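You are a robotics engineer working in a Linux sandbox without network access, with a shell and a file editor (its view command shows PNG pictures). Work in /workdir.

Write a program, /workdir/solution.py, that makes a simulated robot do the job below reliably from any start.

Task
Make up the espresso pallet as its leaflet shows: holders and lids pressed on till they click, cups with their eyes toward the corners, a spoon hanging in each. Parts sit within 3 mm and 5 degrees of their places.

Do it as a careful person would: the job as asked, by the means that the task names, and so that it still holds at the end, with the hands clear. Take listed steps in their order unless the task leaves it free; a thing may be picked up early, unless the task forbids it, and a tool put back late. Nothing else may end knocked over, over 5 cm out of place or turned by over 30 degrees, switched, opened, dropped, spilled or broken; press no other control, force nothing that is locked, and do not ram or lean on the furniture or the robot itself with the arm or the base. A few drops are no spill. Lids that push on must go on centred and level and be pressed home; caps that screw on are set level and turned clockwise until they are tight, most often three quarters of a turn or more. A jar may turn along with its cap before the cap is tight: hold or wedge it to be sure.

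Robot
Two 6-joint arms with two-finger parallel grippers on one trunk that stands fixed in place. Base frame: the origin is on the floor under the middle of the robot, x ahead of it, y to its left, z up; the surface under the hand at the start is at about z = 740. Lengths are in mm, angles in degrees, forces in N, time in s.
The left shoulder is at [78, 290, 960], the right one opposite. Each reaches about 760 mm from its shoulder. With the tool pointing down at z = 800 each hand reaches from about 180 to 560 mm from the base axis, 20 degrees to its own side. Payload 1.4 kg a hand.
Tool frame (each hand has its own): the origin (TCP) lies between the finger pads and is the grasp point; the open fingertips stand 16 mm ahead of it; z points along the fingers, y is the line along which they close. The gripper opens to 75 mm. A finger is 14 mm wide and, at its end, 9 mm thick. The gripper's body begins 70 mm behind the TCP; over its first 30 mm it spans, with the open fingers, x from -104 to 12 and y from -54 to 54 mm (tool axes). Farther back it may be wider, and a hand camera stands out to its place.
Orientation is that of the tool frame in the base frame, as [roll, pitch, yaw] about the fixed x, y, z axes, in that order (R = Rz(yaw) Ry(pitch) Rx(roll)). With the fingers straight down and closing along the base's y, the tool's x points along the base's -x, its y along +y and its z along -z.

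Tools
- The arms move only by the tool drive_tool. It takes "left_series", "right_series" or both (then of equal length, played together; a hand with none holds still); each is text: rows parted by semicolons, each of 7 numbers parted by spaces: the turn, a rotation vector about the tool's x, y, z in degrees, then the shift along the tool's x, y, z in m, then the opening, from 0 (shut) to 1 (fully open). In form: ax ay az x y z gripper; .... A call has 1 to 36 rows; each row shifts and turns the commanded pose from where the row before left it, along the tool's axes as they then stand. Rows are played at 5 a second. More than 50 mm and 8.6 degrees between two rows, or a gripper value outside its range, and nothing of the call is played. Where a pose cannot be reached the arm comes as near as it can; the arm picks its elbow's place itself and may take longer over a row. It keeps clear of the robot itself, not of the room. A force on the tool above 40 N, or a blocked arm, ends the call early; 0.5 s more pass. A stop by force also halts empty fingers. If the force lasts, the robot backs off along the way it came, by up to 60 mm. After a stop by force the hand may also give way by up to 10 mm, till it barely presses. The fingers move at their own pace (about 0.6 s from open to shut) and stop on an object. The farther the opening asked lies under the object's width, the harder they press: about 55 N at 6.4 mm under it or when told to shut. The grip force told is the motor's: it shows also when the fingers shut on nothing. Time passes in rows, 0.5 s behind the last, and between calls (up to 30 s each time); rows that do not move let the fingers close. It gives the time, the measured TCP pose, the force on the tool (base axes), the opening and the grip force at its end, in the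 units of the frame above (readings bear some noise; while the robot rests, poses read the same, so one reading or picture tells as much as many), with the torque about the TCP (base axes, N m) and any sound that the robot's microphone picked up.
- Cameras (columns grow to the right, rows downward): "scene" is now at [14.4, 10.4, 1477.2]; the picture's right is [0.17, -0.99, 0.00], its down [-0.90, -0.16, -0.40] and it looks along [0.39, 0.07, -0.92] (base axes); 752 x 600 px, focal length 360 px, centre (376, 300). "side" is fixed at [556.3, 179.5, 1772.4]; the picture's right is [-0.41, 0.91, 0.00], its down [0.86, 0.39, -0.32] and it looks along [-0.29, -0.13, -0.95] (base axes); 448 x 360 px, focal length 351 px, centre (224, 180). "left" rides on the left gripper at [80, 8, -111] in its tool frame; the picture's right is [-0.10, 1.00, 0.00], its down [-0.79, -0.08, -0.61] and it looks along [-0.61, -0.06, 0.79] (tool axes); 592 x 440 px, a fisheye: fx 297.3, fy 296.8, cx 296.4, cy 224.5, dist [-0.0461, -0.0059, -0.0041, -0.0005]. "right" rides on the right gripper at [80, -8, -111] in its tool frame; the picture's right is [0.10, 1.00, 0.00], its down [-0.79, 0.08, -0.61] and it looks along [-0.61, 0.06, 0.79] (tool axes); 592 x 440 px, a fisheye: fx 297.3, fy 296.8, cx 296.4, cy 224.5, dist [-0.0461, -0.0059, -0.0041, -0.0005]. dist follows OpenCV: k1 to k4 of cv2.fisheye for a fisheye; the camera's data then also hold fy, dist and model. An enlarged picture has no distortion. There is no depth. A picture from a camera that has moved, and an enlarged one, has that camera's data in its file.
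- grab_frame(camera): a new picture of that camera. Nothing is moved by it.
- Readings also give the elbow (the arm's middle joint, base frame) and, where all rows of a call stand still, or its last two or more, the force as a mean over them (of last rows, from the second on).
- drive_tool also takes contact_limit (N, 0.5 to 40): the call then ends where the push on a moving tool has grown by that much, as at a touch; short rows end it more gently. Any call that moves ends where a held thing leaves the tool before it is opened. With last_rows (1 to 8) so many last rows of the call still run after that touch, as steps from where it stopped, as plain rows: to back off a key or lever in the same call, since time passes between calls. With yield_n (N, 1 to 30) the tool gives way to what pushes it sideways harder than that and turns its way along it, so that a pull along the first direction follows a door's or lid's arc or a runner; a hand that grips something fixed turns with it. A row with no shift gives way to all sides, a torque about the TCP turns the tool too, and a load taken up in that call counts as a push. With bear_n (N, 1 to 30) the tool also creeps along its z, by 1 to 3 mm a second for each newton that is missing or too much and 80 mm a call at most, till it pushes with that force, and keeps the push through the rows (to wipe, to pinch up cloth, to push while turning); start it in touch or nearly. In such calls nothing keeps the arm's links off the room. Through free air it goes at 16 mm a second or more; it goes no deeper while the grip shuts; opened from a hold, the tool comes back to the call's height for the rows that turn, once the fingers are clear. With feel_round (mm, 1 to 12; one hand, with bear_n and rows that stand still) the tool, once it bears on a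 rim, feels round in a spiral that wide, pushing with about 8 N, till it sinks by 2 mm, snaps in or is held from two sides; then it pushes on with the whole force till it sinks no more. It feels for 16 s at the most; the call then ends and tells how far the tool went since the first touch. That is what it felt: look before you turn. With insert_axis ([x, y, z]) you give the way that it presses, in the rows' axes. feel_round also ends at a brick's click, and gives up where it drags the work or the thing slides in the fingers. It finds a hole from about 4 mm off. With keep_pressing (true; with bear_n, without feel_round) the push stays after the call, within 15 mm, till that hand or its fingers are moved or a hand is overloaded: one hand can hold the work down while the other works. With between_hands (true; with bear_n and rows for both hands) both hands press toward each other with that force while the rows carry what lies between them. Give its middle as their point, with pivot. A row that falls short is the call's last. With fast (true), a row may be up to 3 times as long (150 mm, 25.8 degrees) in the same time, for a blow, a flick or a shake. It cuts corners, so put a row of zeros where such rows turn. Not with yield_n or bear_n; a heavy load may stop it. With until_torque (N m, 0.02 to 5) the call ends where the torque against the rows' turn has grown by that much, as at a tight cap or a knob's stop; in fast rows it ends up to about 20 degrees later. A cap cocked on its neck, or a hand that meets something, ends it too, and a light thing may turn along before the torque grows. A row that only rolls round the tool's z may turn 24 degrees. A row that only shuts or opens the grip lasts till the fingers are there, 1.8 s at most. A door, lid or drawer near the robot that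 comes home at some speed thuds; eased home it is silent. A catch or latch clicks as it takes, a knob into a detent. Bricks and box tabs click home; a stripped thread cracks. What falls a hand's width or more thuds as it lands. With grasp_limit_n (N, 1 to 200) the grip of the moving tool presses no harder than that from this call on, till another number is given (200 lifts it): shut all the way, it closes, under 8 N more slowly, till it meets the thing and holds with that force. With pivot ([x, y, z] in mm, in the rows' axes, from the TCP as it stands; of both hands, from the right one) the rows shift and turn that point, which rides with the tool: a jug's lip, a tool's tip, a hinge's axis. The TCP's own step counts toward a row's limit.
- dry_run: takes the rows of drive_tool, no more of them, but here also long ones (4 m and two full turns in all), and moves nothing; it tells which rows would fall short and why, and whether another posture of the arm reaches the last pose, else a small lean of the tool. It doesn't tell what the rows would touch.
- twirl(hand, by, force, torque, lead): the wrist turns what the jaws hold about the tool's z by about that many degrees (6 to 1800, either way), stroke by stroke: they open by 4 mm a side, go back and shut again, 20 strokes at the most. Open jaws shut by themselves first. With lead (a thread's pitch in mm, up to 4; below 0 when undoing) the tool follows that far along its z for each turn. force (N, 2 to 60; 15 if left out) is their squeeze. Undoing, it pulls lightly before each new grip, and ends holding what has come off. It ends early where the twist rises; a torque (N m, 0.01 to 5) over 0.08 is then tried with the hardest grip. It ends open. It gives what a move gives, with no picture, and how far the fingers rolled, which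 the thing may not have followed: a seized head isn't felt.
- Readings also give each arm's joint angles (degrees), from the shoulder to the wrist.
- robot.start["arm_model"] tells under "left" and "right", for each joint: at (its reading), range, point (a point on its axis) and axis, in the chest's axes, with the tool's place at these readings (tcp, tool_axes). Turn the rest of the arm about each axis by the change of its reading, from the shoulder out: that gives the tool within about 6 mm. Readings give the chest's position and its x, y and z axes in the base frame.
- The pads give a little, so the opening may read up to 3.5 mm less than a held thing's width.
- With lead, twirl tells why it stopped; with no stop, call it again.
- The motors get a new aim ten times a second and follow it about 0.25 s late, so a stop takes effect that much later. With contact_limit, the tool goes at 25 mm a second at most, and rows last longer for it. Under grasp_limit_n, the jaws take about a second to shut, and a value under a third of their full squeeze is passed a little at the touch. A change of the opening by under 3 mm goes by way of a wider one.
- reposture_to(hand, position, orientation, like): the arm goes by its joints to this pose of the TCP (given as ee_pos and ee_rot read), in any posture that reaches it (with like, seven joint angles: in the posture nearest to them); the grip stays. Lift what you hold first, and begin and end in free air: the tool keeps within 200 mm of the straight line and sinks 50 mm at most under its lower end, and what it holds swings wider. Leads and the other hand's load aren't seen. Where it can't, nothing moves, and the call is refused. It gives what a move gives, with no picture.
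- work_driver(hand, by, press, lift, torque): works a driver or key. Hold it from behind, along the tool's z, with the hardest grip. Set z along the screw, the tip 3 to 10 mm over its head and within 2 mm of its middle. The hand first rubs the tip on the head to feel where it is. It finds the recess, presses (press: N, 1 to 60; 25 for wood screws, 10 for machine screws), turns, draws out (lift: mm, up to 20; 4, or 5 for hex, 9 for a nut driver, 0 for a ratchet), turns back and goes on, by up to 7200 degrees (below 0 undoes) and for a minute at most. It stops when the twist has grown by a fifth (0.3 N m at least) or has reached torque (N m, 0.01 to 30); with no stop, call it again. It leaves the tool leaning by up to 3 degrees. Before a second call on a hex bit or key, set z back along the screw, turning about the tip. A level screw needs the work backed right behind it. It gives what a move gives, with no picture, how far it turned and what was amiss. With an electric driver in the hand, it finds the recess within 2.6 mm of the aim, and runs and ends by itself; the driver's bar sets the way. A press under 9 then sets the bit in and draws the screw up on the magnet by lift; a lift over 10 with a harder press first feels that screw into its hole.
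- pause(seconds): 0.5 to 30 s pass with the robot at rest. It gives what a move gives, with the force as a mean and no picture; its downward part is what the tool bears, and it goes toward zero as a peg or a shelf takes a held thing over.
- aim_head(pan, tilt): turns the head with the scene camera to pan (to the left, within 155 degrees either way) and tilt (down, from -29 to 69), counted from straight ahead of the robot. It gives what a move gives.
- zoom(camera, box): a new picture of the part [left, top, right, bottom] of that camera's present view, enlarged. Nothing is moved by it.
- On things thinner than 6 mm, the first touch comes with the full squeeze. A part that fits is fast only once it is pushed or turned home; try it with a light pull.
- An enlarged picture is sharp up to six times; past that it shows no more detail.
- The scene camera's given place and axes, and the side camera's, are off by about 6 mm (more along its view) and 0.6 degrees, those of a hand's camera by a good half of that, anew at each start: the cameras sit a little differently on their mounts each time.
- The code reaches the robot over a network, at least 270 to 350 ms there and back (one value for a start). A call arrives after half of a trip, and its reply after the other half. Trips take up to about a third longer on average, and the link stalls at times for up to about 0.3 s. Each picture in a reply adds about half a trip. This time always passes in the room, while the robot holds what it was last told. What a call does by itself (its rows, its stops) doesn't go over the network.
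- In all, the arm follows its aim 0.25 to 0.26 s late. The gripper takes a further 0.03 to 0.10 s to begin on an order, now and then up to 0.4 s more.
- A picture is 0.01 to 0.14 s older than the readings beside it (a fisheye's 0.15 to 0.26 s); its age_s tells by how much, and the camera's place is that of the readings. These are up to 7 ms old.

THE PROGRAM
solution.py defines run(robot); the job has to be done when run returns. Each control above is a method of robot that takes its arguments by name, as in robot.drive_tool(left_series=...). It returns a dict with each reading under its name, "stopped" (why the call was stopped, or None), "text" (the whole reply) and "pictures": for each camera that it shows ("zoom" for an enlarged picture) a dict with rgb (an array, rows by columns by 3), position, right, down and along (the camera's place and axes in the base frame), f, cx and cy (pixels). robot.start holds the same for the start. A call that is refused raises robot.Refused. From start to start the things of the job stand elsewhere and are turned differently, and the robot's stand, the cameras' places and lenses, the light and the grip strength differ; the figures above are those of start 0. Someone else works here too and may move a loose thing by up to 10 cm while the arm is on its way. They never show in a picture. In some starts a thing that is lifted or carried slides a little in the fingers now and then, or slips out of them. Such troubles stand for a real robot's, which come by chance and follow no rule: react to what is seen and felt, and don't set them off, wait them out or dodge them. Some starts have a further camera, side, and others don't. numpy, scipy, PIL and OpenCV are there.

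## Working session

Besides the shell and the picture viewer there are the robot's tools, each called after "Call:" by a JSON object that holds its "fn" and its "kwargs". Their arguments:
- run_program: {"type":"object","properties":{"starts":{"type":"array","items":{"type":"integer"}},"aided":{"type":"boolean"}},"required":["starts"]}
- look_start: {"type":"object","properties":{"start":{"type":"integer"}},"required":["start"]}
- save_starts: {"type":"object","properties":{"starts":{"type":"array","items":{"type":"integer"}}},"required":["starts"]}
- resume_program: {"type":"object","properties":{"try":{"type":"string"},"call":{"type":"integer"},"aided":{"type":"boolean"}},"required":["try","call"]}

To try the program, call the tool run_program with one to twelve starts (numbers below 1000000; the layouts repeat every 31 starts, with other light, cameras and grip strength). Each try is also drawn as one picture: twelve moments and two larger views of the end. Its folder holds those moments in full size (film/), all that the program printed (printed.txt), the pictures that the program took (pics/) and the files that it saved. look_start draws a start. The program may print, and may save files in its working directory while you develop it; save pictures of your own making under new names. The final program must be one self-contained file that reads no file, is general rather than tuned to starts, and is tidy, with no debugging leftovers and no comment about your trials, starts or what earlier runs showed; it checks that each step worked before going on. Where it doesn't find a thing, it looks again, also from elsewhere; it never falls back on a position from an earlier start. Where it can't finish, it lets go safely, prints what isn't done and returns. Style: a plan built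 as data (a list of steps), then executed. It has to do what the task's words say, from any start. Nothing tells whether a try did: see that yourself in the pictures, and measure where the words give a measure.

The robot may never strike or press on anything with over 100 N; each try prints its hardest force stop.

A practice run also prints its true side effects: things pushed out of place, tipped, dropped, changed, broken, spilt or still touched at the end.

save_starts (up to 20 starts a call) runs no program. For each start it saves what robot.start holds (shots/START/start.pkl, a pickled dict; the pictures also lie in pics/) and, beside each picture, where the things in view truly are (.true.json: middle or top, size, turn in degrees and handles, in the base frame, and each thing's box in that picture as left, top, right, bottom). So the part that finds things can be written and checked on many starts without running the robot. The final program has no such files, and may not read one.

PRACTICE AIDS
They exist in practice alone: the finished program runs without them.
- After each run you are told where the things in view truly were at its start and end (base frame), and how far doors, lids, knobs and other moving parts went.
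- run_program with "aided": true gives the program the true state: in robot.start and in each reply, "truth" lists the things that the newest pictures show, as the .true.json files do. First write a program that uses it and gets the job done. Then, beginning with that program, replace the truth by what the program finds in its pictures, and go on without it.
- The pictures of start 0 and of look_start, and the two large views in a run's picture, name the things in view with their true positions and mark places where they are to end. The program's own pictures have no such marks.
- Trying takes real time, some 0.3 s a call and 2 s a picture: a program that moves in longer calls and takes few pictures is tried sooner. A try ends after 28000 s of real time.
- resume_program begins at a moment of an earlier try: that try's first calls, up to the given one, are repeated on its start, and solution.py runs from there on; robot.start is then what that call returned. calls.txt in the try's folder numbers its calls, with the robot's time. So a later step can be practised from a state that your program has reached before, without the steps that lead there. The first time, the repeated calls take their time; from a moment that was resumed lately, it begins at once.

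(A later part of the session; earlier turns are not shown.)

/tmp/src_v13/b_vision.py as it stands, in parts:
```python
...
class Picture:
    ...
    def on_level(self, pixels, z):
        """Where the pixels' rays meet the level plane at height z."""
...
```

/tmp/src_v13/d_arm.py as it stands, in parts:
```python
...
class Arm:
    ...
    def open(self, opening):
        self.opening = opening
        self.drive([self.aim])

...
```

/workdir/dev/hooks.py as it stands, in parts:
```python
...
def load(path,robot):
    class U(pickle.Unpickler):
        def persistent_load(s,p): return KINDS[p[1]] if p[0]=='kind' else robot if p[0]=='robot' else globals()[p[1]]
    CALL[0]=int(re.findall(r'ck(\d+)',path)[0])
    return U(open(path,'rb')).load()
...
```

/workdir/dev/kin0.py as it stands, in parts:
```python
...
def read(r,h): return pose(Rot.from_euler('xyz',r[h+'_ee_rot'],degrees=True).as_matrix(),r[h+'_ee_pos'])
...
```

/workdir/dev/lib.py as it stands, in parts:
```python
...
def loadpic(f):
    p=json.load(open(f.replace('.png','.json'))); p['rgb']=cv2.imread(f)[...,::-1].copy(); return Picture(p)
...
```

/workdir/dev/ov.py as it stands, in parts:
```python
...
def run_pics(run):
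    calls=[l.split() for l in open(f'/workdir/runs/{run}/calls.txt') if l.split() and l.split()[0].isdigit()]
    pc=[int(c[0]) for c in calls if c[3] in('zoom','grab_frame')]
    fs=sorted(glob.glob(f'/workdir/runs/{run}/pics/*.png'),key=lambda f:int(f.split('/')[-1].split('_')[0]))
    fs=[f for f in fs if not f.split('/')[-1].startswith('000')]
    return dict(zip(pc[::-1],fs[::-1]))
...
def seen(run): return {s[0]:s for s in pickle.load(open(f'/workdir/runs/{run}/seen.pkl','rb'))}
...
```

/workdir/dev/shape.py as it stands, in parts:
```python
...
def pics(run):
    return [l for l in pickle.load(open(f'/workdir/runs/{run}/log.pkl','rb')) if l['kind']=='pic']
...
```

```bash
cd /workdir; awk -F'[][]' '$2>=184' runs/028_start50/log.txt | cut -c1-260; ls runs/028_start50/ | head -40; sed -n '195,232p' runs/028_start50/calls.txt | cut -c1-250
```

```text
[186] refit plate True [412.5 -24.9 769.7] y-21.0 t0.3 d[-1.7 2. 2.7 0. ] 0.92/225 0.92/224 0.95/421
[187] refit holder True [387.7 30.9 769.6] y69.1 t0.2 d[-0.1 0.3 -0.4 0.2] 0.91/80 0.67/56 0.92/154
[187] survey >>>> holder [0.2 0.2 -0.4 -0.1 0.2 0.2] az-109 c1 truth [] [] 0.92/154
[187] #### checkpoint 7 the holder at corner 4
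[188]  dry every row is in reach
[189]  dry every row is in reach
[189] choose ==== move right holder [179.9 -202.6] h-15 p-24 -> [356.9 -49.6 767. ] H165 base plate drop 0 cost 7.6 t359.4 cpu84 
[193] refit holder True [178.4 -203.1 740. ] y12.9 t0.1 d[-1.5 -0.5 0. -0.1] 0.71/51 0.60/32 0.74/135
[195] refit holder True [177.8 -201.8 740.1] y13.1 t0.4 d[-0.6 1.3 0. 0.2] 0.61/44 0.58/32 0.72/131
[197] refit holder True [177.7 -201.4 740.1] y13.1 t0.5 d[-0.2 0.4 -0. 0. ] 0.57/39 0.52/27 0.57/97
[200]  drive {'grasp_limit_n': 200.0} F [-0.3, 0.5, 0.1] z 762.3 w 54.2  
[202] sight_load holder True w54.2 t0.9 d[-0.4 0.2 -0.5 0.4 0.3 -0.3] 0.61/28 0.60/28 0.57/28 0.70/108
[205] refit plate True [413.9 -26.9 769. ] y-21.1 t0.3 d[1.3 -2. 2. -0.1] 0.96/129 0.96/128 0.94/260
[206] sight_load holder w54.0 t0.5 d[0. 0. 0. 0. 0. 0.] 0.31/20 0.15/10 0.14/10 0.22/15
[206] line_up n2 0 [4.8 -1.2 29.8 -0.2 -0.4 0.3] 
[206] !! Trouble with the holder at corner 4: the holder does not lie in the fingers as it should.
[208]  drive  F [5.9, 0.0, 14.0] z 886.9 w 54.0  
[210] sight_load holder w54.0 t0.5 d[0. 0. 0. 0. 0. 0.] 0.57/29 0.56/29 0.57/29 0.57/29
[212]  drive {'contact_limit': 7.0} F [-0.9, -0.2, -1.0] z 763.5 w 54.0 row 11 the force on the tool  
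[213] lower [-10.1 0.9 0.6 0.5 3.2 -0.8] 
[215]  drive  F [1.8, 0.2, -2.2] z 782.9 w 66.2  ["right hand out of reach, approached as far as the arm can: row 3 (row 3: the arm would meet the robot's body; short by 7.0 mm and "]
[217]  drive  F [0.7, 0.3, -2.0] z 782.9 w 66.2  ["right hand out of reach, approached as far as the arm can: row 1 (row 1: the arm would meet the robot's body; short by 23.0 mm and"]
[217] !! Trouble with the holder at corner 4: the right arm was stopped: out of reach.
[220]  drive  F [1.1, 0.7, -1.6] z 782.9 w 66.2  ["right hand out of reach, approached as far as the arm can: row 1 (row 1: the arm would meet the robot's body; short by 22.0 mm and"]
[220] !! Trouble with the holder at corner 4: the right arm was stopped: out of reach.
[223]  drive  F [1.0, 0.6, -1.1] z 782.9 w 66.2  ["right hand out of reach, approached as far as the arm can: row 1 (row 1: the arm would meet the robot's body; short by 21.0 mm and"]
[223] !! Trouble with the holder at corner 4: the right arm was stopped: out of reach.
[226]  drive  F [1.2, 0.2, -1.4] z 783.0 w 66.2  ["right hand out of reach, approached as far as the arm can: row 1 (row 1: the arm would meet the robot's body; short by 22.0 mm and"]
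[226] !! Stopped: the right arm was stopped: out of reach.
[226] >>>> JOB DONE ['is not in place'] 554 []
[229]  drive  F [1.2, 0.5, -1.6] z 783.0 w 66.2  ["right hand out of reach, approached as far as the arm can: row 1 (row 1: the arm would meet the robot's body; short by 23.0 mm and"]
[229] !! The right arm could not be taken away: the right arm was stopped: out of reach.
[229] !! Not done: the holder at corner 4 is not in place; the cup at corner 1 is not in place; the cup at corner 2 is not in place; the cup at corner 3 is not in place; the cup at corner 4 is not in place; the lid at corner 1 is not in place; the lid at corne
[230] END t 436.5 cpu 90.800736074
calls.txt
ck116.pkl
ck152.pkl
ck187.pkl
ck79.pkl
film
film.png
log.txt
pics
printed.txt
seen.pkl
solution.py
195 375.6 s zoom
196 377.6 s drive_tool
197 378.0 s zoom
198 379.7 s drive_tool
199 380.9 s drive_tool
200 382.7 s drive_tool
201 384.5 s drive_tool
202 384.8 s zoom
203 393.9 s drive_tool
204 395.5 s drive_tool
205 395.8 s zoom
206 396.7 s zoom
207 398.5 s pause
208 407.0 s drive_tool
209 408.8 s drive_tool
210 409.1 s zoom
211 411.0 s drive_tool
212 414.1 s drive_tool
213 415.3 s drive_tool
214 416.5 s drive_tool
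215 418.0 s drive_tool
216 419.4 s pause
217 420.7 s drive_tool
218 422.0 s pause
219 423.4 s pause
220 424.6 s drive_tool
221 426.0 s pause
222 427.4 s pause
223 428.6 s drive_tool
224 429.9 s pause
225 431.2 s pause
226 432.5 s drive_tool
227 433.9 s pause
228 435.2 s pause
229 436.5 s drive_tool
230 436.8 s zoom
```

```bash
cd /workdir; grep -n 'search_for\|====\|!!\|calibrate\|call_roll' runs/028_start23/log.txt | cut -c1-260
```

```text
1:[4] search_for Head plate [(([428., -33.]), 40)] 
2:[21] search_for Head holder [None, (([422., -434.]), 20), (([310., -328.]), 16), (([265., -92.]), -12)] 
3:[26] search_for Head cup [(([612., 95.]), -157), (([472., 142.]), -39), (([542., 203.]), 16), (([669., 189.]), -98)] 
4:[31] search_for Head lid [(([532., -155.]), 129), (([690., -42.]), 76), (([627., -113.]), 56), (([729., 61.]), 129)] 
5:[33] search_for Head leaflet [(([667., -176.]), -48)] 
6:[35] search_for Head rack [(([435., -250.]), -60)] 
7:[47] calibrate 6 e [0.6 -0.2 0.1 -2.3 -0. -2.4 -11.4 5.7 2.8 0. 0.1 -0. ] m [-3.2 0.6 0.5] 
8:[60] calibrate 6 e [-1.5 0.4 0.5 2.5 -2.2 -5. 6.6 6.1 -1.1 0.3 0.3 -0. ] m [-5.2 -2.1 6.8] 
9:[66] search_for Head holder [None] 
10:[72] search_for Head holder [None] 
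11:[76] search_for Arm holder [(([152., -180.]), -19)] 
13:[76] choose ==== move right holder [421.8 -434.3] h-105 p-0 -> [488.8 -38. 767. ] H-105 base plate drop 0 cost 3.3 t172.1 cpu57 
39:[117] choose ==== move right holder [310. -327.9] h15 p8 -> [435.3 29.7 767. ] H15 base plate drop 0 cost 3.3 t250.6 cpu67 
42:[124] !! Trouble with the holder at corner 1: the holder is not where it was.
43:[130] search_for Head holder [(([291., -392.]), 16)] 
44:[130] choose ==== move right holder [291.3 -392. ] h-75 p-0 -> [435.3 29.7 767. ] H105 base plate drop 0 cost 3.2 t280.8 cpu73 
69:[167] choose ==== move right holder [265.3 -92.4] h75 p-0 -> [422.8 -92.9 767. ] H-15 base plate drop 0 cost 2.9 t345.2 cpu81 
88:[195] choose ==== None 
89:[195] !! Trouble with the holder at corner 3: no holder can be brought there.
90:[199] choose ==== None 
91:[199] !! Trouble with the holder at corner 3: no holder can be brought there.
92:[202] choose ==== None 
93:[202] !! Trouble with the holder at corner 3: no holder can be brought there.
94:[205] !! Stopped: the holder at corner 3 could not be placed.
96:[207] !! Not done: the holder at corner 3 is not in place; the cup at corner 1 is not in place; the cup at corner 2 is not in place; the cup at corner 3 is not in place; the cup at corner 4 is not in place; the lid at corner 1 is not in place; the lid at co
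```

View /workdir/runs/028_start23/film.png

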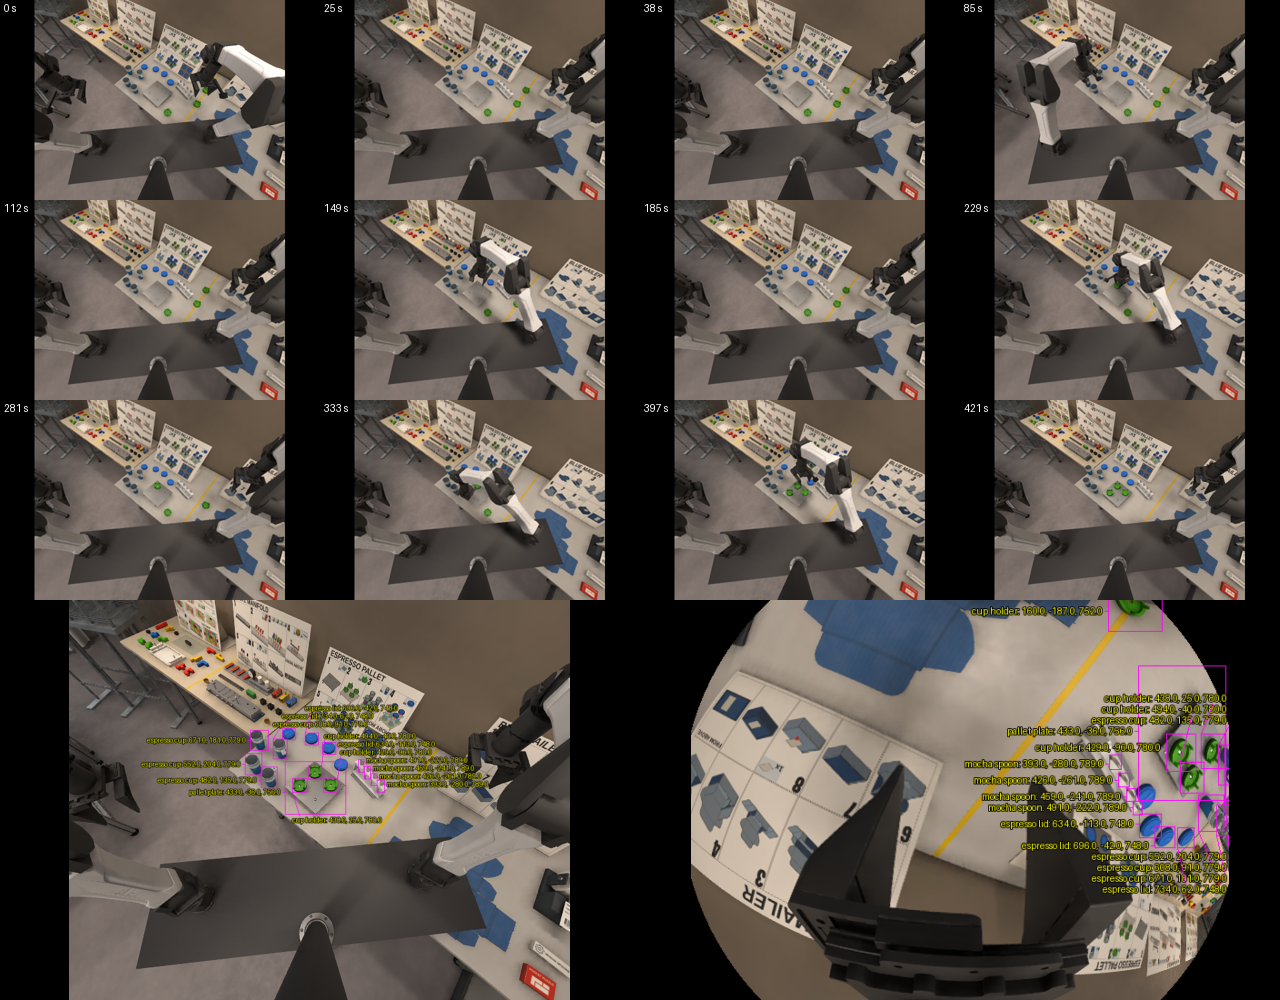

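View /workdir/runs/028_start50/film.png

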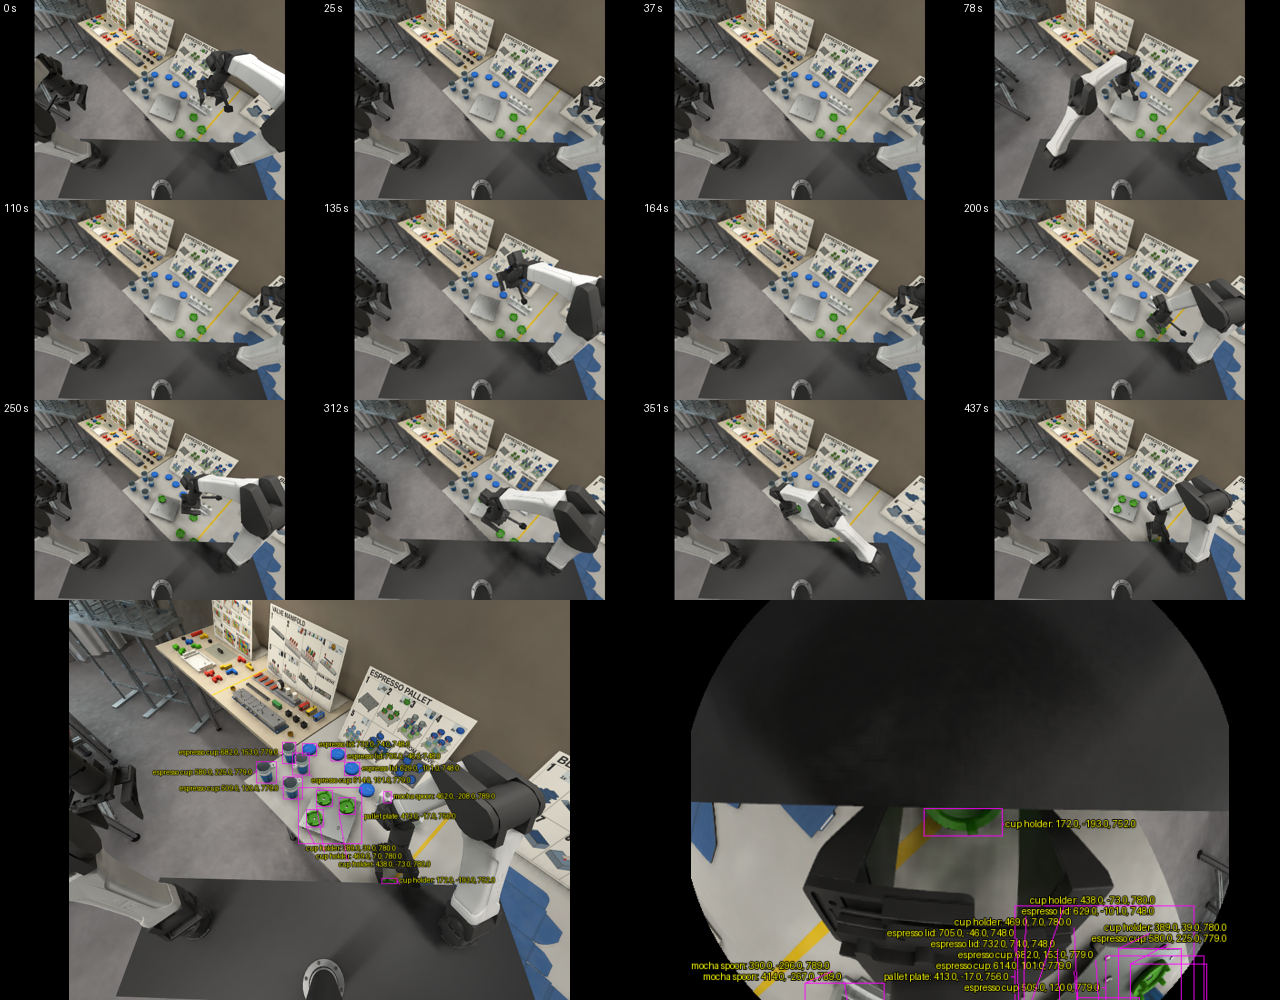

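```bash
cd /workdir; export OMP_NUM_THREADS=1 OPENBLAS_NUM_THREADS=1; cat dev/show2.py | head -40; rm -f /tmp/m.png; python3 dev/show2.py 028 50/193 50/197 50/202 50/206 50/210 50/205; ls /tmp/m.png
```

```text
exec(open('/workdir/dev/ov.py').read())
r=sys.argv[1]; ims=[]; 
for a in sys.argv[2:]:
    s,c=a.split('/'); raw=c.endswith('r'); c=int(c.rstrip('r')); run=f'{r}_start{s}'
    ims.append(cv2.imread(run_pics(run)[c])[:,:,::-1] if raw else overlay(run,c))
mont(ims,'/tmp/m.png',3,0.95,sys.argv[2:])
/tmp/m.png
```

View /tmp/m.png

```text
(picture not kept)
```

```bash
cd /workdir; cat src/b_vision.py
```

```text
# ---------------------------------------------------------------- pictures and outline fitting

class Solid:
    """A convex piece of a thing, or a flat mark on it.

    `cue` tells how its outline shows (see Picture.contrast); None gives no outline.
    Pieces of one `blend` run into each other unseen. `step` spaces the outline's samples.
    """

    def __init__(self, points, cue=None, blend=None, step=2.0, flat=False):
        self.points = np.asarray(points, float)
        self.cue, self.blend, self.step = cue, blend, step
        self.middle = self.points.mean(0)
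        self.radius = norm(self.points - self.middle, axis=1).max()
        self.planes = None
        if not flat:
            planes = ConvexHull(self.points[::1 + len(self.points) // 130 * 2]).equations
            self.planes = planes[np.unique(planes.round(2), axis=0, return_index=True)[1]]

    def outline(self, eye):
        """Points along the outline seen from `eye`, and the outline's direction at each."""
        view = unit(self.middle - eye)
        rays = self.points - eye
        flat = rays @ square_to(view).T * norm(self.middle - eye)
        flat /= np.maximum(rays @ view, 1.0)[:, None]
        ring = cv2.convexHull(flat.astype(np.float32), returnPoints=False).ravel()
        ring = np.r_[ring, ring[0]]
        run = np.r_[0, np.cumsum(norm(np.diff(flat[ring], axis=0), axis=1))]
        count = max(6, int(run[-1] / self.step))
        at = (np.arange(count) + 0.5) * run[-1] / count
        k = np.clip(np.searchsorted(run, at) - 1, 0, len(ring) - 2)
        sides = self.points[ring[k + 1]] - self.points[ring[k]]
        share = (at - run[k]) / (run[k + 1] - run[k] + 1e-9)
        return self.points[ring[k]] + sides * share[:, None], unit(sides)

    def crossing(self, eye, points, margin):
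        """How far toward each point (1 = at it) the ray from `eye` enters; inf for a miss."""
        rays, middle = points - eye, self.middle - eye
        entry = np.full(len(points), np.inf)
        near = middle @ middle - (unit(rays) @ middle) ** 2 < (self.radius + margin + 1) ** 2
        if near.any():
            slope = rays[near] @ self.planes[:, :3].T + 1e-12
            t = (margin - self.planes[:, 3] - self.planes[:, :3] @ eye) / slope
            first, last = np.where(slope < 0, t, 0).max(1), np.where(slope > 0, t, np.inf).min(1)
            entry[near] = np.where(first < last, first, np.inf)
        return entry

    def distance(self, points):
        return (points @ self.planes[:, :3].T + self.planes[:, 3]).max(1)


def lathe(profile, x=0.0, y=0.0, count=61):
    """Points on a round body; the profile lists (radius, height)."""
    angles = np.arange(count) * 2 * math.pi / count
    return np.vstack([np.c_[x + r * np.cos(angles), y + r * np.sin(angles), np.full(count, z)]
                      for r, z in profile])


def box(xs, ys, zs):
    return np.array(list(itertools.product(xs, ys, zs)), float)


def placed(solids, pose=np.eye(4)):
    return [(solid, pose) for solid in solids]


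def balls_round(model):
    """The pieces' middles and radii."""
    return (np.array([at[:3, :3] @ solid.middle + at[:3, 3] for solid, at in model]),
            np.array([solid.radius for solid, _ in model]))


def sample(image, pixels):
    return cv2.remap(image, np.ascontiguousarray(pixels, np.float32), None, cv2.INTER_LINEAR,
                     borderMode=cv2.BORDER_REPLICATE)


def silent(model):
    """The pieces as things in the way, with no outline of their own."""
    return [(Solid(solid.points), at) for solid, at in model if solid.planes is not None]


CUES = ('green', 'blue', 'dark', 'light', 'pale', 'any')
SUM = np.ones(3, np.float32)


@dataclass
class Fit:
    """A pose found in a picture. `score` is the share of the outline in view that matched."""
    pose: np.ndarray
    score: float = 0.0
    matched: int = 0
    spread: np.ndarray = field(default_factory=lambda: np.full(6, np.inf))

    def confirms(self, expected):
        """Whether the thing is there; a long outline just where it was expected may match less well."""
        least = 0.36 if self.matched > 90 and apart(self.pose, expected) < 7 else 0.5
        return self.score > least and self.matched >= 16


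class Picture:
    """A picture with its lens; `pose` is where the camera is taken to be."""

    def __init__(self, data):
        self.image = cv2.GaussianBlur(np.asarray(data['rgb'], np.float32), (0, 0), 0.7)
        self.grains, self.blanked = {}, False
        self.size = np.array(self.image.shape[1::-1])
        self.focal = np.array([data['f'], data.get('fy', data['f'])])
        self.centre = np.array([data['cx'], data['cy']]) - 0.5
        self.dist = data['dist'] if data.get('model') == 'fisheye' else None
        u, _, v = np.linalg.svd(np.array([data['right'], data['down'], data['along']], float).T)
        self.pose = shift(*data['position'])
        self.pose[:3, :3] = u @ v

    def bent(self, angle):
        return 1 + sum(k * angle ** (2 * i + 2) for i, k in enumerate(self.dist))

    def project(self, points):
        local = apply(inv(self.pose), points)
        if self.dist is None:
            scale = 1 / np.maximum(local[..., 2], 1e-3)
        else:
            radius = norm(local[..., :2], axis=-1) + 1e-9
            angle = np.minimum(np.arctan2(radius, local[..., 2]), 1.4)
            scale = angle * self.bent(angle) / radius
        return local[..., :2] * scale[..., None] * self.focal + self.centre

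    def on_level(self, pixels, z):
        """Where the pixels' rays meet the level plane at height z."""
        flat = (np.asarray(pixels, float) - self.centre) / self.focal
        if self.dist is not None:
            angle = radius = norm(flat, axis=-1, keepdims=True) + 1e-9
            for _ in range(8):
                angle = radius / self.bent(angle)
            flat = flat * np.tan(angle) / radius
        rays = np.concatenate([flat, np.ones_like(flat[..., :1])], -1) @ self.pose[:3, :3].T
        return self.pose[:3, 3] + rays * (z - self.pose[2, 3]) / np.minimum(rays[..., 2:], -1e-3)

    def shows(self, pixels, margin=3):
        u, v = np.moveaxis(abs(pixels - self.size / 2), -1, 0)
        inside = (u < self.size[0] / 2 - margin) & (v < self.size[1] / 2 - margin)
        if self.dist is not None:
            inside &= norm(pixels - self.centre, axis=-1) < 0.96 * self.focal[0]
        return inside

    def scale_at(self, point):
        """Pixels to the mm."""
        return self.focal[0] / norm(point - self.pose[:3, 3])

    @staticmethod
    def green(colours):
        r, g, b = np.moveaxis(colours, -1, 0)
        return (g - np.maximum(r, b)) / (g + 15)

    @staticmethod
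    def blue(colours):
        return (colours[..., 2] - colours[..., 0]) / (colours[..., 2] + 15)

    @staticmethod
    def unshaded(colours):
        """The colours of a blue thing, as if it were evenly lit."""
        return colours * 400 / (colours[..., 2:] + 1)

    def contrast(self, inner, outer, cues):
        """From 0 to 1: how well the colours on an outline's two sides suit its cue."""
        inside, outside = inner @ SUM, outer @ SUM
        light = (inside - outside) / (np.maximum(inside, outside) + 45)
        green = self.green(inner) - self.green(outer)
        blue = self.blue(inner) - self.blue(outer)
        pale = self.unshaded(inner)[..., 0] - self.unshaded(outer)[..., 0]
        either = np.maximum(abs(light) / 0.1, abs(blue) / 0.25)
        return np.choose(cues, [green / 0.2, blue / 0.3, -light / 0.2, light / 0.1, pale / 14,
                                either]).clip(0, 1)

    def outline(self, model, pose, hiders=()):
        """The model's outline in view, in its own frame: points, directions, insides, cues."""
        eye = apply(inv(pose), self.pose[:3, 3])
        parts = []
        for index, (solid, at) in enumerate(model):
            if solid.cue:
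                points, along = solid.outline(apply(inv(at), eye))
                same = [*apply(at, solid.middle), CUES.index(solid.cue), index]
                parts.append(np.c_[apply(at, points), along @ at[:3, :3].T, [same] * len(points)])
        rows = np.vstack(parts)
        rows = rows[self.shows(self.project(apply(pose, rows[:, :3])))]
        points, owners = rows[:, :3], rows[:, 10].astype(int)
        seen = np.ones(len(rows), bool)
        front = 1 - 1 / norm(points - eye, axis=1)
        names = np.array([solid.blend for solid, _ in model], object)[owners]
        flat = np.array([solid.planes is None for solid, _ in model])[owners]
        for index, (solid, at) in enumerate(model):
            if solid.planes is not None:
                entry = solid.crossing(apply(inv(at), eye), apply(inv(at), points), -0.15)
                blends = (names == solid.blend) & (solid.blend is not None)
                seen &= (owners == index) | (blends & flat) | ~(entry < np.where(blends, np.inf, front))
        for solid, at in self.in_front(hiders, apply(pose, points)):
            if solid.planes is not None:
                local = inv(at) @ pose
                seen &= solid.crossing(apply(local, eye), apply(local, points), 1.5) > 1
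        return points[seen], rows[seen, 3:6], rows[seen, 6:9], rows[seen, 9].astype(int)

    def in_front(self, hiders, points):
        """Those of the hiders that come near a line of sight to the points."""
        if not hiders:
            return []
        middles, radii = balls_round(hiders)
        middles -= self.pose[:3, 3]
        beside = np.sum(middles ** 2, 1) - (unit(points - self.pose[:3, 3]) @ middles.T) ** 2
        return itertools.compress(hiders, (beside < (radii + 3) ** 2).any(0))

    def normals(self, pose, points, along, insides):
        """The outline's pixels and its outward normals there."""
        pixels = self.project(apply(pose, points))
        normals = unit(self.project(apply(pose, points + 0.2 * along)) - pixels)[:, ::-1] * [1, -1]
        outward = np.sum(normals * (pixels - self.project(apply(pose, insides))), 1)
        return pixels, normals * np.where(outward < 0, -1, 1)[:, None]

    def blank(self, solid):
        """Wipes out a thing that stands in front of the camera, so that its edges do not count."""
        mask = np.zeros(self.image.shape[:2], np.uint8)
        cv2.fillConvexPoly(mask, cv2.convexHull(self.project(solid.points).astype(np.int32)), 1)
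        self.blanked = cv2.dilate(mask, np.ones((9, 9))) > 0

    def grain(self, blur):
        """The edges' direction at each pixel, as cosine and sine of twice its angle."""
        if blur not in self.grains:
            level = np.log(self.image + 15)
            gx, gy = (cv2.Sobel(level, -1, i, 1 - i) / 8 for i in (1, 0))
            sums = np.dstack([(gx * gx - gy * gy) @ SUM, 2 * gx * gy @ SUM, (gx * gx + gy * gy) @ SUM])
            sums[self.blanked] = 0
            sums = cv2.GaussianBlur(sums, (0, 0), blur)
            self.grains[blur] = sums[..., :2] / (sums[..., 2:] + 0.0001 / blur)
        return self.grains[blur]

    def scan(self, model, pose, offsets, hiders=(), gap=1.5, samples=110):
        """How well the outline fits with the model shifted by each offset (base axes)."""
        points, along, insides, cues = self.outline(model, pose, hiders)
        if len(points) < 8:
            return np.zeros(len(offsets))
        keep = np.unique(np.linspace(0, len(points) - 1, samples).astype(int))
        normals = self.normals(pose, points[keep], along[keep], insides[keep])[1]
        plain = cues[keep] == CUES.index('any')
        x, y = normals[plain].T
        scores = np.zeros(len(offsets))
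        for i in range(0, len(offsets), 500):
            pixels = self.project(apply(pose, points[keep]) + offsets[i:i + 500, None])
            fits = np.zeros(pixels.shape[:2])
            if plain.any():
                grain = sample(self.grain(round(gap * 1.5) / 2), pixels[:, plain])
                fits[:, plain] = grain[..., 0] * (x * x - y * y) + grain[..., 1] * 2 * x * y
            if not plain.all():
                sides = [sample(self.image, (pixels + k * normals)[:, ~plain]) for k in (-gap, gap)]
                fits[:, ~plain] = self.contrast(*sides, cues[keep][~plain])
            scores[i:i + 500] = (fits * self.shows(pixels)).mean(1)
        return scores * len(points) / (len(points) + 8)

    def edges(self, pixels, normals, cues, reach):
        """Along each normal: how far off the best edge lies, and how clear it is."""
        steps = np.arange(-round(2 * reach) - 5, round(2 * reach) + 6) / 2
        colours = sample(self.image, pixels[:, None] + normals[:, None] * steps[:, None])
        pale = cues == CUES.index('pale')
        colours[pale] = self.unshaded(colours[pale])
        slope = norm(colours[:, 2:] - colours[:, :-2], axis=-1)[:, 2:-2]
        middle = slope[:, 1:-1]
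        suits = self.contrast(colours[:, :-8], colours[:, 8:], cues[:, None])
        peaks = (middle >= slope[:, :-2]) & (middle >= slope[:, 2:])
        clear = peaks * suits * middle / (middle + 8)
        best = np.argmax(clear / (1 + 0.6 * (steps[4:-4] / reach) ** 2), 1)
        rows = np.arange(len(best))
        a, b, c = (slope[rows, best + i] for i in range(3))
        return steps[4:-4][best] + (0.25 * (a - c) / (a - 2 * b + c - 1e-6)).clip(-0.3, 0.3), \
            clear[rows, best]

    def fit(self, model, guess, doubt, hiders=(), reach=4.0, frame=None):
        """The pose near `guess` at which the model's outline lies on the picture's edges.

        `doubt` gives the guess's uncertainty along and about the axes of `frame`.
        """
        frame = shift(*guess[:3, 3]) if frame is None else frame
        twist, prior = np.zeros(6), np.diag(1 / np.square(np.array(doubt, float)))
        scale, local = self.scale_at(frame[:3, 3]), inv(frame) @ guess

        def pose_at(t):
            return frame @ from_twist(t) @ local

        last = max(2.5, 0.9 * scale)
        for width in np.geomspace(max(reach * scale, last), last, 4):
            pose = pose_at(twist)
            points, along, insides, cues = self.outline(model, pose, hiders)
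            if len(points) < 12:
                return Fit(guess)
            pixels, normals = self.normals(pose, points, along, insides)
            gaps, clear = self.edges(pixels, normals, cues, width)
            slopes = np.stack([np.sum((self.project(apply(pose_at(twist + d), points)) - pixels)
                                      * normals, 1) / 0.01 for d in np.eye(6) * 0.01], 1)
            step = np.zeros(6)
            for soft in np.geomspace(width, width / 3.5, 6):
                weights = clear * (clear > 0.15) / (1 + ((gaps - slopes @ step) / soft) ** 2) ** 2
                weight = slopes.T * weights @ slopes / (2 * soft) ** 2
                pull = slopes.T * weights @ gaps / (2 * soft) ** 2
                step = np.linalg.solve(weight + prior, pull - prior @ twist)
            twist = twist + step
        good = (clear > 0.15) & (abs(gaps - slopes @ step) < last / 2)
        return Fit(pose_at(twist), good.mean(), good.sum(), np.sqrt(np.diag(inv(weight + prior))))
```

```bash
cd /workdir; export OMP_NUM_THREADS=1 OPENBLAS_NUM_THREADS=1; cat dev/ov.py; grep calibrate runs/028_start50/log.txt; cat > /tmp/r.py <<'E'
exec(open('/workdir/dev/ov.py').read())
print=__import__('builtins').print
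for run in ('028_start50','026_start19'):
    S=pickle.load(open(f'/workdir/runs/{run}/seen.pkl','rb')); pics=run_pics(run); rows=[]
    for c,name,what,pose,w,mount,pre,post,parts,tr in S:
        if 'holder' in what and post[0,3]<200 and name=='right':
            P=loadpic(pics[c]); P.pose=pose@mount
            im=P.image.sum(2); H,W=im.shape; pts=[]
            for u in (20,60,W-60,W-20):
                col=im[:,u]; d=np.diff(cv2.GaussianBlur(col[:,None],(0,0),1)[:,0]); v=np.argmax(np.abs(d)); pts.append((u,v+.5,d[v]))
            cam=P.pose[:3,3]; xs=[[P.on_level([u,v],z)[0] for u,v,_ in pts] for z in (830,845,860,875)]
            print(run,c,'cam',cam.round(),[round(p[2]) for p in pts],[np.round(x,0).tolist() for x in xs])
E
timeout 100 python3 /tmp/r.py
```

```text
exec(open('/workdir/dev/lib.py').read())
K={k.name:k for k in (HOLDER,CUP,LID,SPOON,RACK,PLATE,LEAFLET)}
@functools.cache
def run_pics(run):
    calls=[l.split() for l in open(f'/workdir/runs/{run}/calls.txt') if l.split() and l.split()[0].isdigit()]
    pc=[int(c[0]) for c in calls if c[3] in('zoom','grab_frame')]
    fs=sorted(glob.glob(f'/workdir/runs/{run}/pics/*.png'),key=lambda f:int(f.split('/')[-1].split('_')[0]))
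    fs=[f for f in fs if not f.split('/')[-1].startswith('000')]
    return dict(zip(pc[::-1],fs[::-1]))
@functools.cache
def seen(run): return {s[0]:s for s in pickle.load(open(f'/workdir/runs/{run}/seen.pkl','rb'))}
def pic_of(run,call):
    s=seen(run)[call]; P=loadpic(run_pics(run)[call]); P.pose=s[3]@s[5]; return P,s
def overlay(run,call,up=1):
    P,s=pic_of(run,call); k=K[s[2].split()[-1]]; H=moved(hand_model(s[4]),s[3])
    m=k.whole
    if k is PLATE: m=[q for nm,p in s[8] if abs(apply(inv(s[7]),p[:3,3])[:2]).max()<90 for q in moved(K[nm].whole,inv(s[7])@p)]
    return draw(P,m,s[7],H,up)
def bundle(make,p0,views,fixed=(),doubt=(20,20,20,3,3,3),widths=(1.5,1.,.7,.5,.4),sig=1.5):
    names=[k for k in p0 if k not in fixed]; p=dict(p0); poses=[v[1] for v in views]
    mk=lambda p:[make(p,*v[2:]) for v in views] if len(views[0])>2 else [make(p)]*len(views)
    dbs=doubt if np.ndim(doubt)==2 else [doubt]*len(views)
    for w in widths:
        ms=mk(p); E=[]
        for i,v in enumerate(views):
            P=v[0]; m=ms[i]; H_=getattr(P,'hid',()); poses[i]=P.fit(m,poses[i],dbs[i],H_,reach=w*2).pose
            o=P.outline(m,poses[i],H_); px,n=P.normals(poses[i],*o[:3]); s=P.scale_at(poses[i][:3,3]); g,c=P.edges(px,n,o[3],max(2,w*s)); k=c>.2
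            E.append((px[k]+n[k]*g[k,None],n[k],c[k],px[k],s,o[0][k]))
        from scipy.spatial import cKDTree
        def resid(m,i,pose):
            P=views[i][0]; eye=apply(inv(pose),P.pose[:3,3]); A=[];N=[]
            for solid,at in m:
                if solid.cue:
                    st=solid.step; solid.step=.15; a,t=solid.outline(apply(inv(at),eye)); solid.step=st
                    a=apply(at,a); A.append(a); N.append(t@at[:3,:3].T)
            A=np.vstack(A);N=np.vstack(N); k=cKDTree(A).query(E[i][5])[1]
            px=P.project(apply(pose,A[k])); n=unit(P.project(apply(pose,A[k]+.2*N[k]))-px)[:,::-1]*[1,-1]; n*=np.sign(np.sum(n*E[i][1],1))[:,None]
            return np.sum((px-E[i][0])*n,1)*np.sqrt(E[i][2])/E[i][4]
        r0=[resid(ms[i],i,poses[i]) for i in range(len(views))]; off=np.r_[0,np.cumsum([len(r) for r in r0])]; r=np.concatenate(r0)
        J=np.zeros((len(r),len(names)+6*len(views)))
        for j,k in enumerate(names):
            mm=mk({**p,k:p[k]+.05}); J[:,j]=((np.concatenate([resid(mm[i],i,poses[i]) for i in range(len(views))])-r)/.05).clip(-3,3)
        for i in range(len(views)):
            for j in range(6): J[off[i]:off[i+1],len(names)+6*i+j]=(resid(ms[i],i,poses[i]@from_twist(np.eye(6)[j]*.02))-r0[i])/.02
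        x=np.zeros(J.shape[1]); pr=np.r_[[1/sig**2]*len(names),1/np.square(dbs).ravel()]; d0=np.r_[[p[k]-p0[k] for k in names],np.zeros(6*len(views))]
        for it in range(8):
            W=1/(1+((r+J@x)/(w/2.5))**2)**2/.15**2; H=J.T*W@J+np.diag(pr); x=np.linalg.solve(H,-J.T*W@r-pr*d0)
        for j,k in enumerate(names): p[k]+=x[j]
        for i in range(len(views)): poses[i]=poses[i]@from_twist(x[len(names)+6*i:][:6])
    sd=np.sqrt(np.diag(inv(H)))
    print(' '.join(f'{k}={p[k]:.2f}({sd[j]:.2f})' for j,k in enumerate(names)),'med res',np.median(abs(r+J@x)).round(3))
    return p,poses
def view(run,call,but=()):
    P,s=pic_of(run,call); P.hid=moved(hand_model(s[4]+2*(s[4]<60)),s[3]); return P,s[7]
def view_in(run,call):
    P,s=pic_of(run,call); P.hid=moved(hand_model(s[4]+2*(s[4]<60)),s[3])+[q for nm,p in s[8] if nm!='leaflet' and not(nm==s[2].split()[-1] and norm(p[:3,3]-s[7][:3,3])<12) for q in moved(K[nm].bulk,p)]+BOARD; return P,s[7]
[48] calibrate 6 e [0.3 -0.5 0.6 -0. 0.2 3.5 1.2 -5.6 -0.7 -0.1 -0.1 -0.2] m [-1.8 -1.9 1.8] 
[61] calibrate 6 e [0.1 -0.1 0. -1.2 0.5 -1.8 -5.3 -7.9 1.5 0.2 -0.2 -0.1] m [-1.6 -2. 0.3] 
028_start50 193 cam [ 156. -212.  988.] [50, 46, 44, 49] [[163.0, 163.0, 163.0, 163.0], [163.0, 163.0, 163.0, 163.0], [162.0, 162.0, 162.0, 162.0], [161.0, 161.0, 161.0, 161.0]]
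028_start50 195 cam [ 156. -212.  929.] [86, 72, 26, -57] [[164.0, 164.0, 164.0, 168.0], [163.0, 163.0, 163.0, 166.0], [162.0, 162.0, 162.0, 164.0], [161.0, 160.0, 160.0, 162.0]]
028_start50 197 cam [ 155. -212.  906.] [-20, 64, 55, -25] [[180.0, 166.0, 166.0, 166.0], [175.0, 164.0, 164.0, 163.0], [170.0, 162.0, 161.0, 161.0], [165.0, 159.0, 159.0, 159.0]]
028_start50 202 cam [ 154. -211.  922.] [-117, 102, -69, -99] [[178.0, 165.0, 175.0, 179.0], [174.0, 163.0, 171.0, 175.0], [170.0, 162.0, 168.0, 171.0], [167.0, 160.0, 165.0, 167.0]]
028_start50 210 cam [ 154. -211.  921.] [115, 105, -71, -98] [[165.0, 165.0, 176.0, 180.0], [163.0, 163.0, 172.0, 176.0], [162.0, 161.0, 169.0, 172.0], [160.0, 160.0, 165.0, 167.0]]
026_start19 289 cam [ 119. -198.  972.] [93, 88, 85, 88] [[178.0, 178.0, 178.0, 178.0], [172.0, 172.0, 172.0, 172.0], [166.0, 166.0, 166.0, 166.0], [159.0, 159.0, 159.0, 159.0]]
026_start19 316 cam [ 121. -218.  973.] [77, 72, 72, 69] [[178.0, 178.0, 178.0, 178.0], [172.0, 172.0, 172.0, 172.0], [166.0, 166.0, 166.0, 166.0], [160.0, 160.0, 160.0, 160.0]]
```

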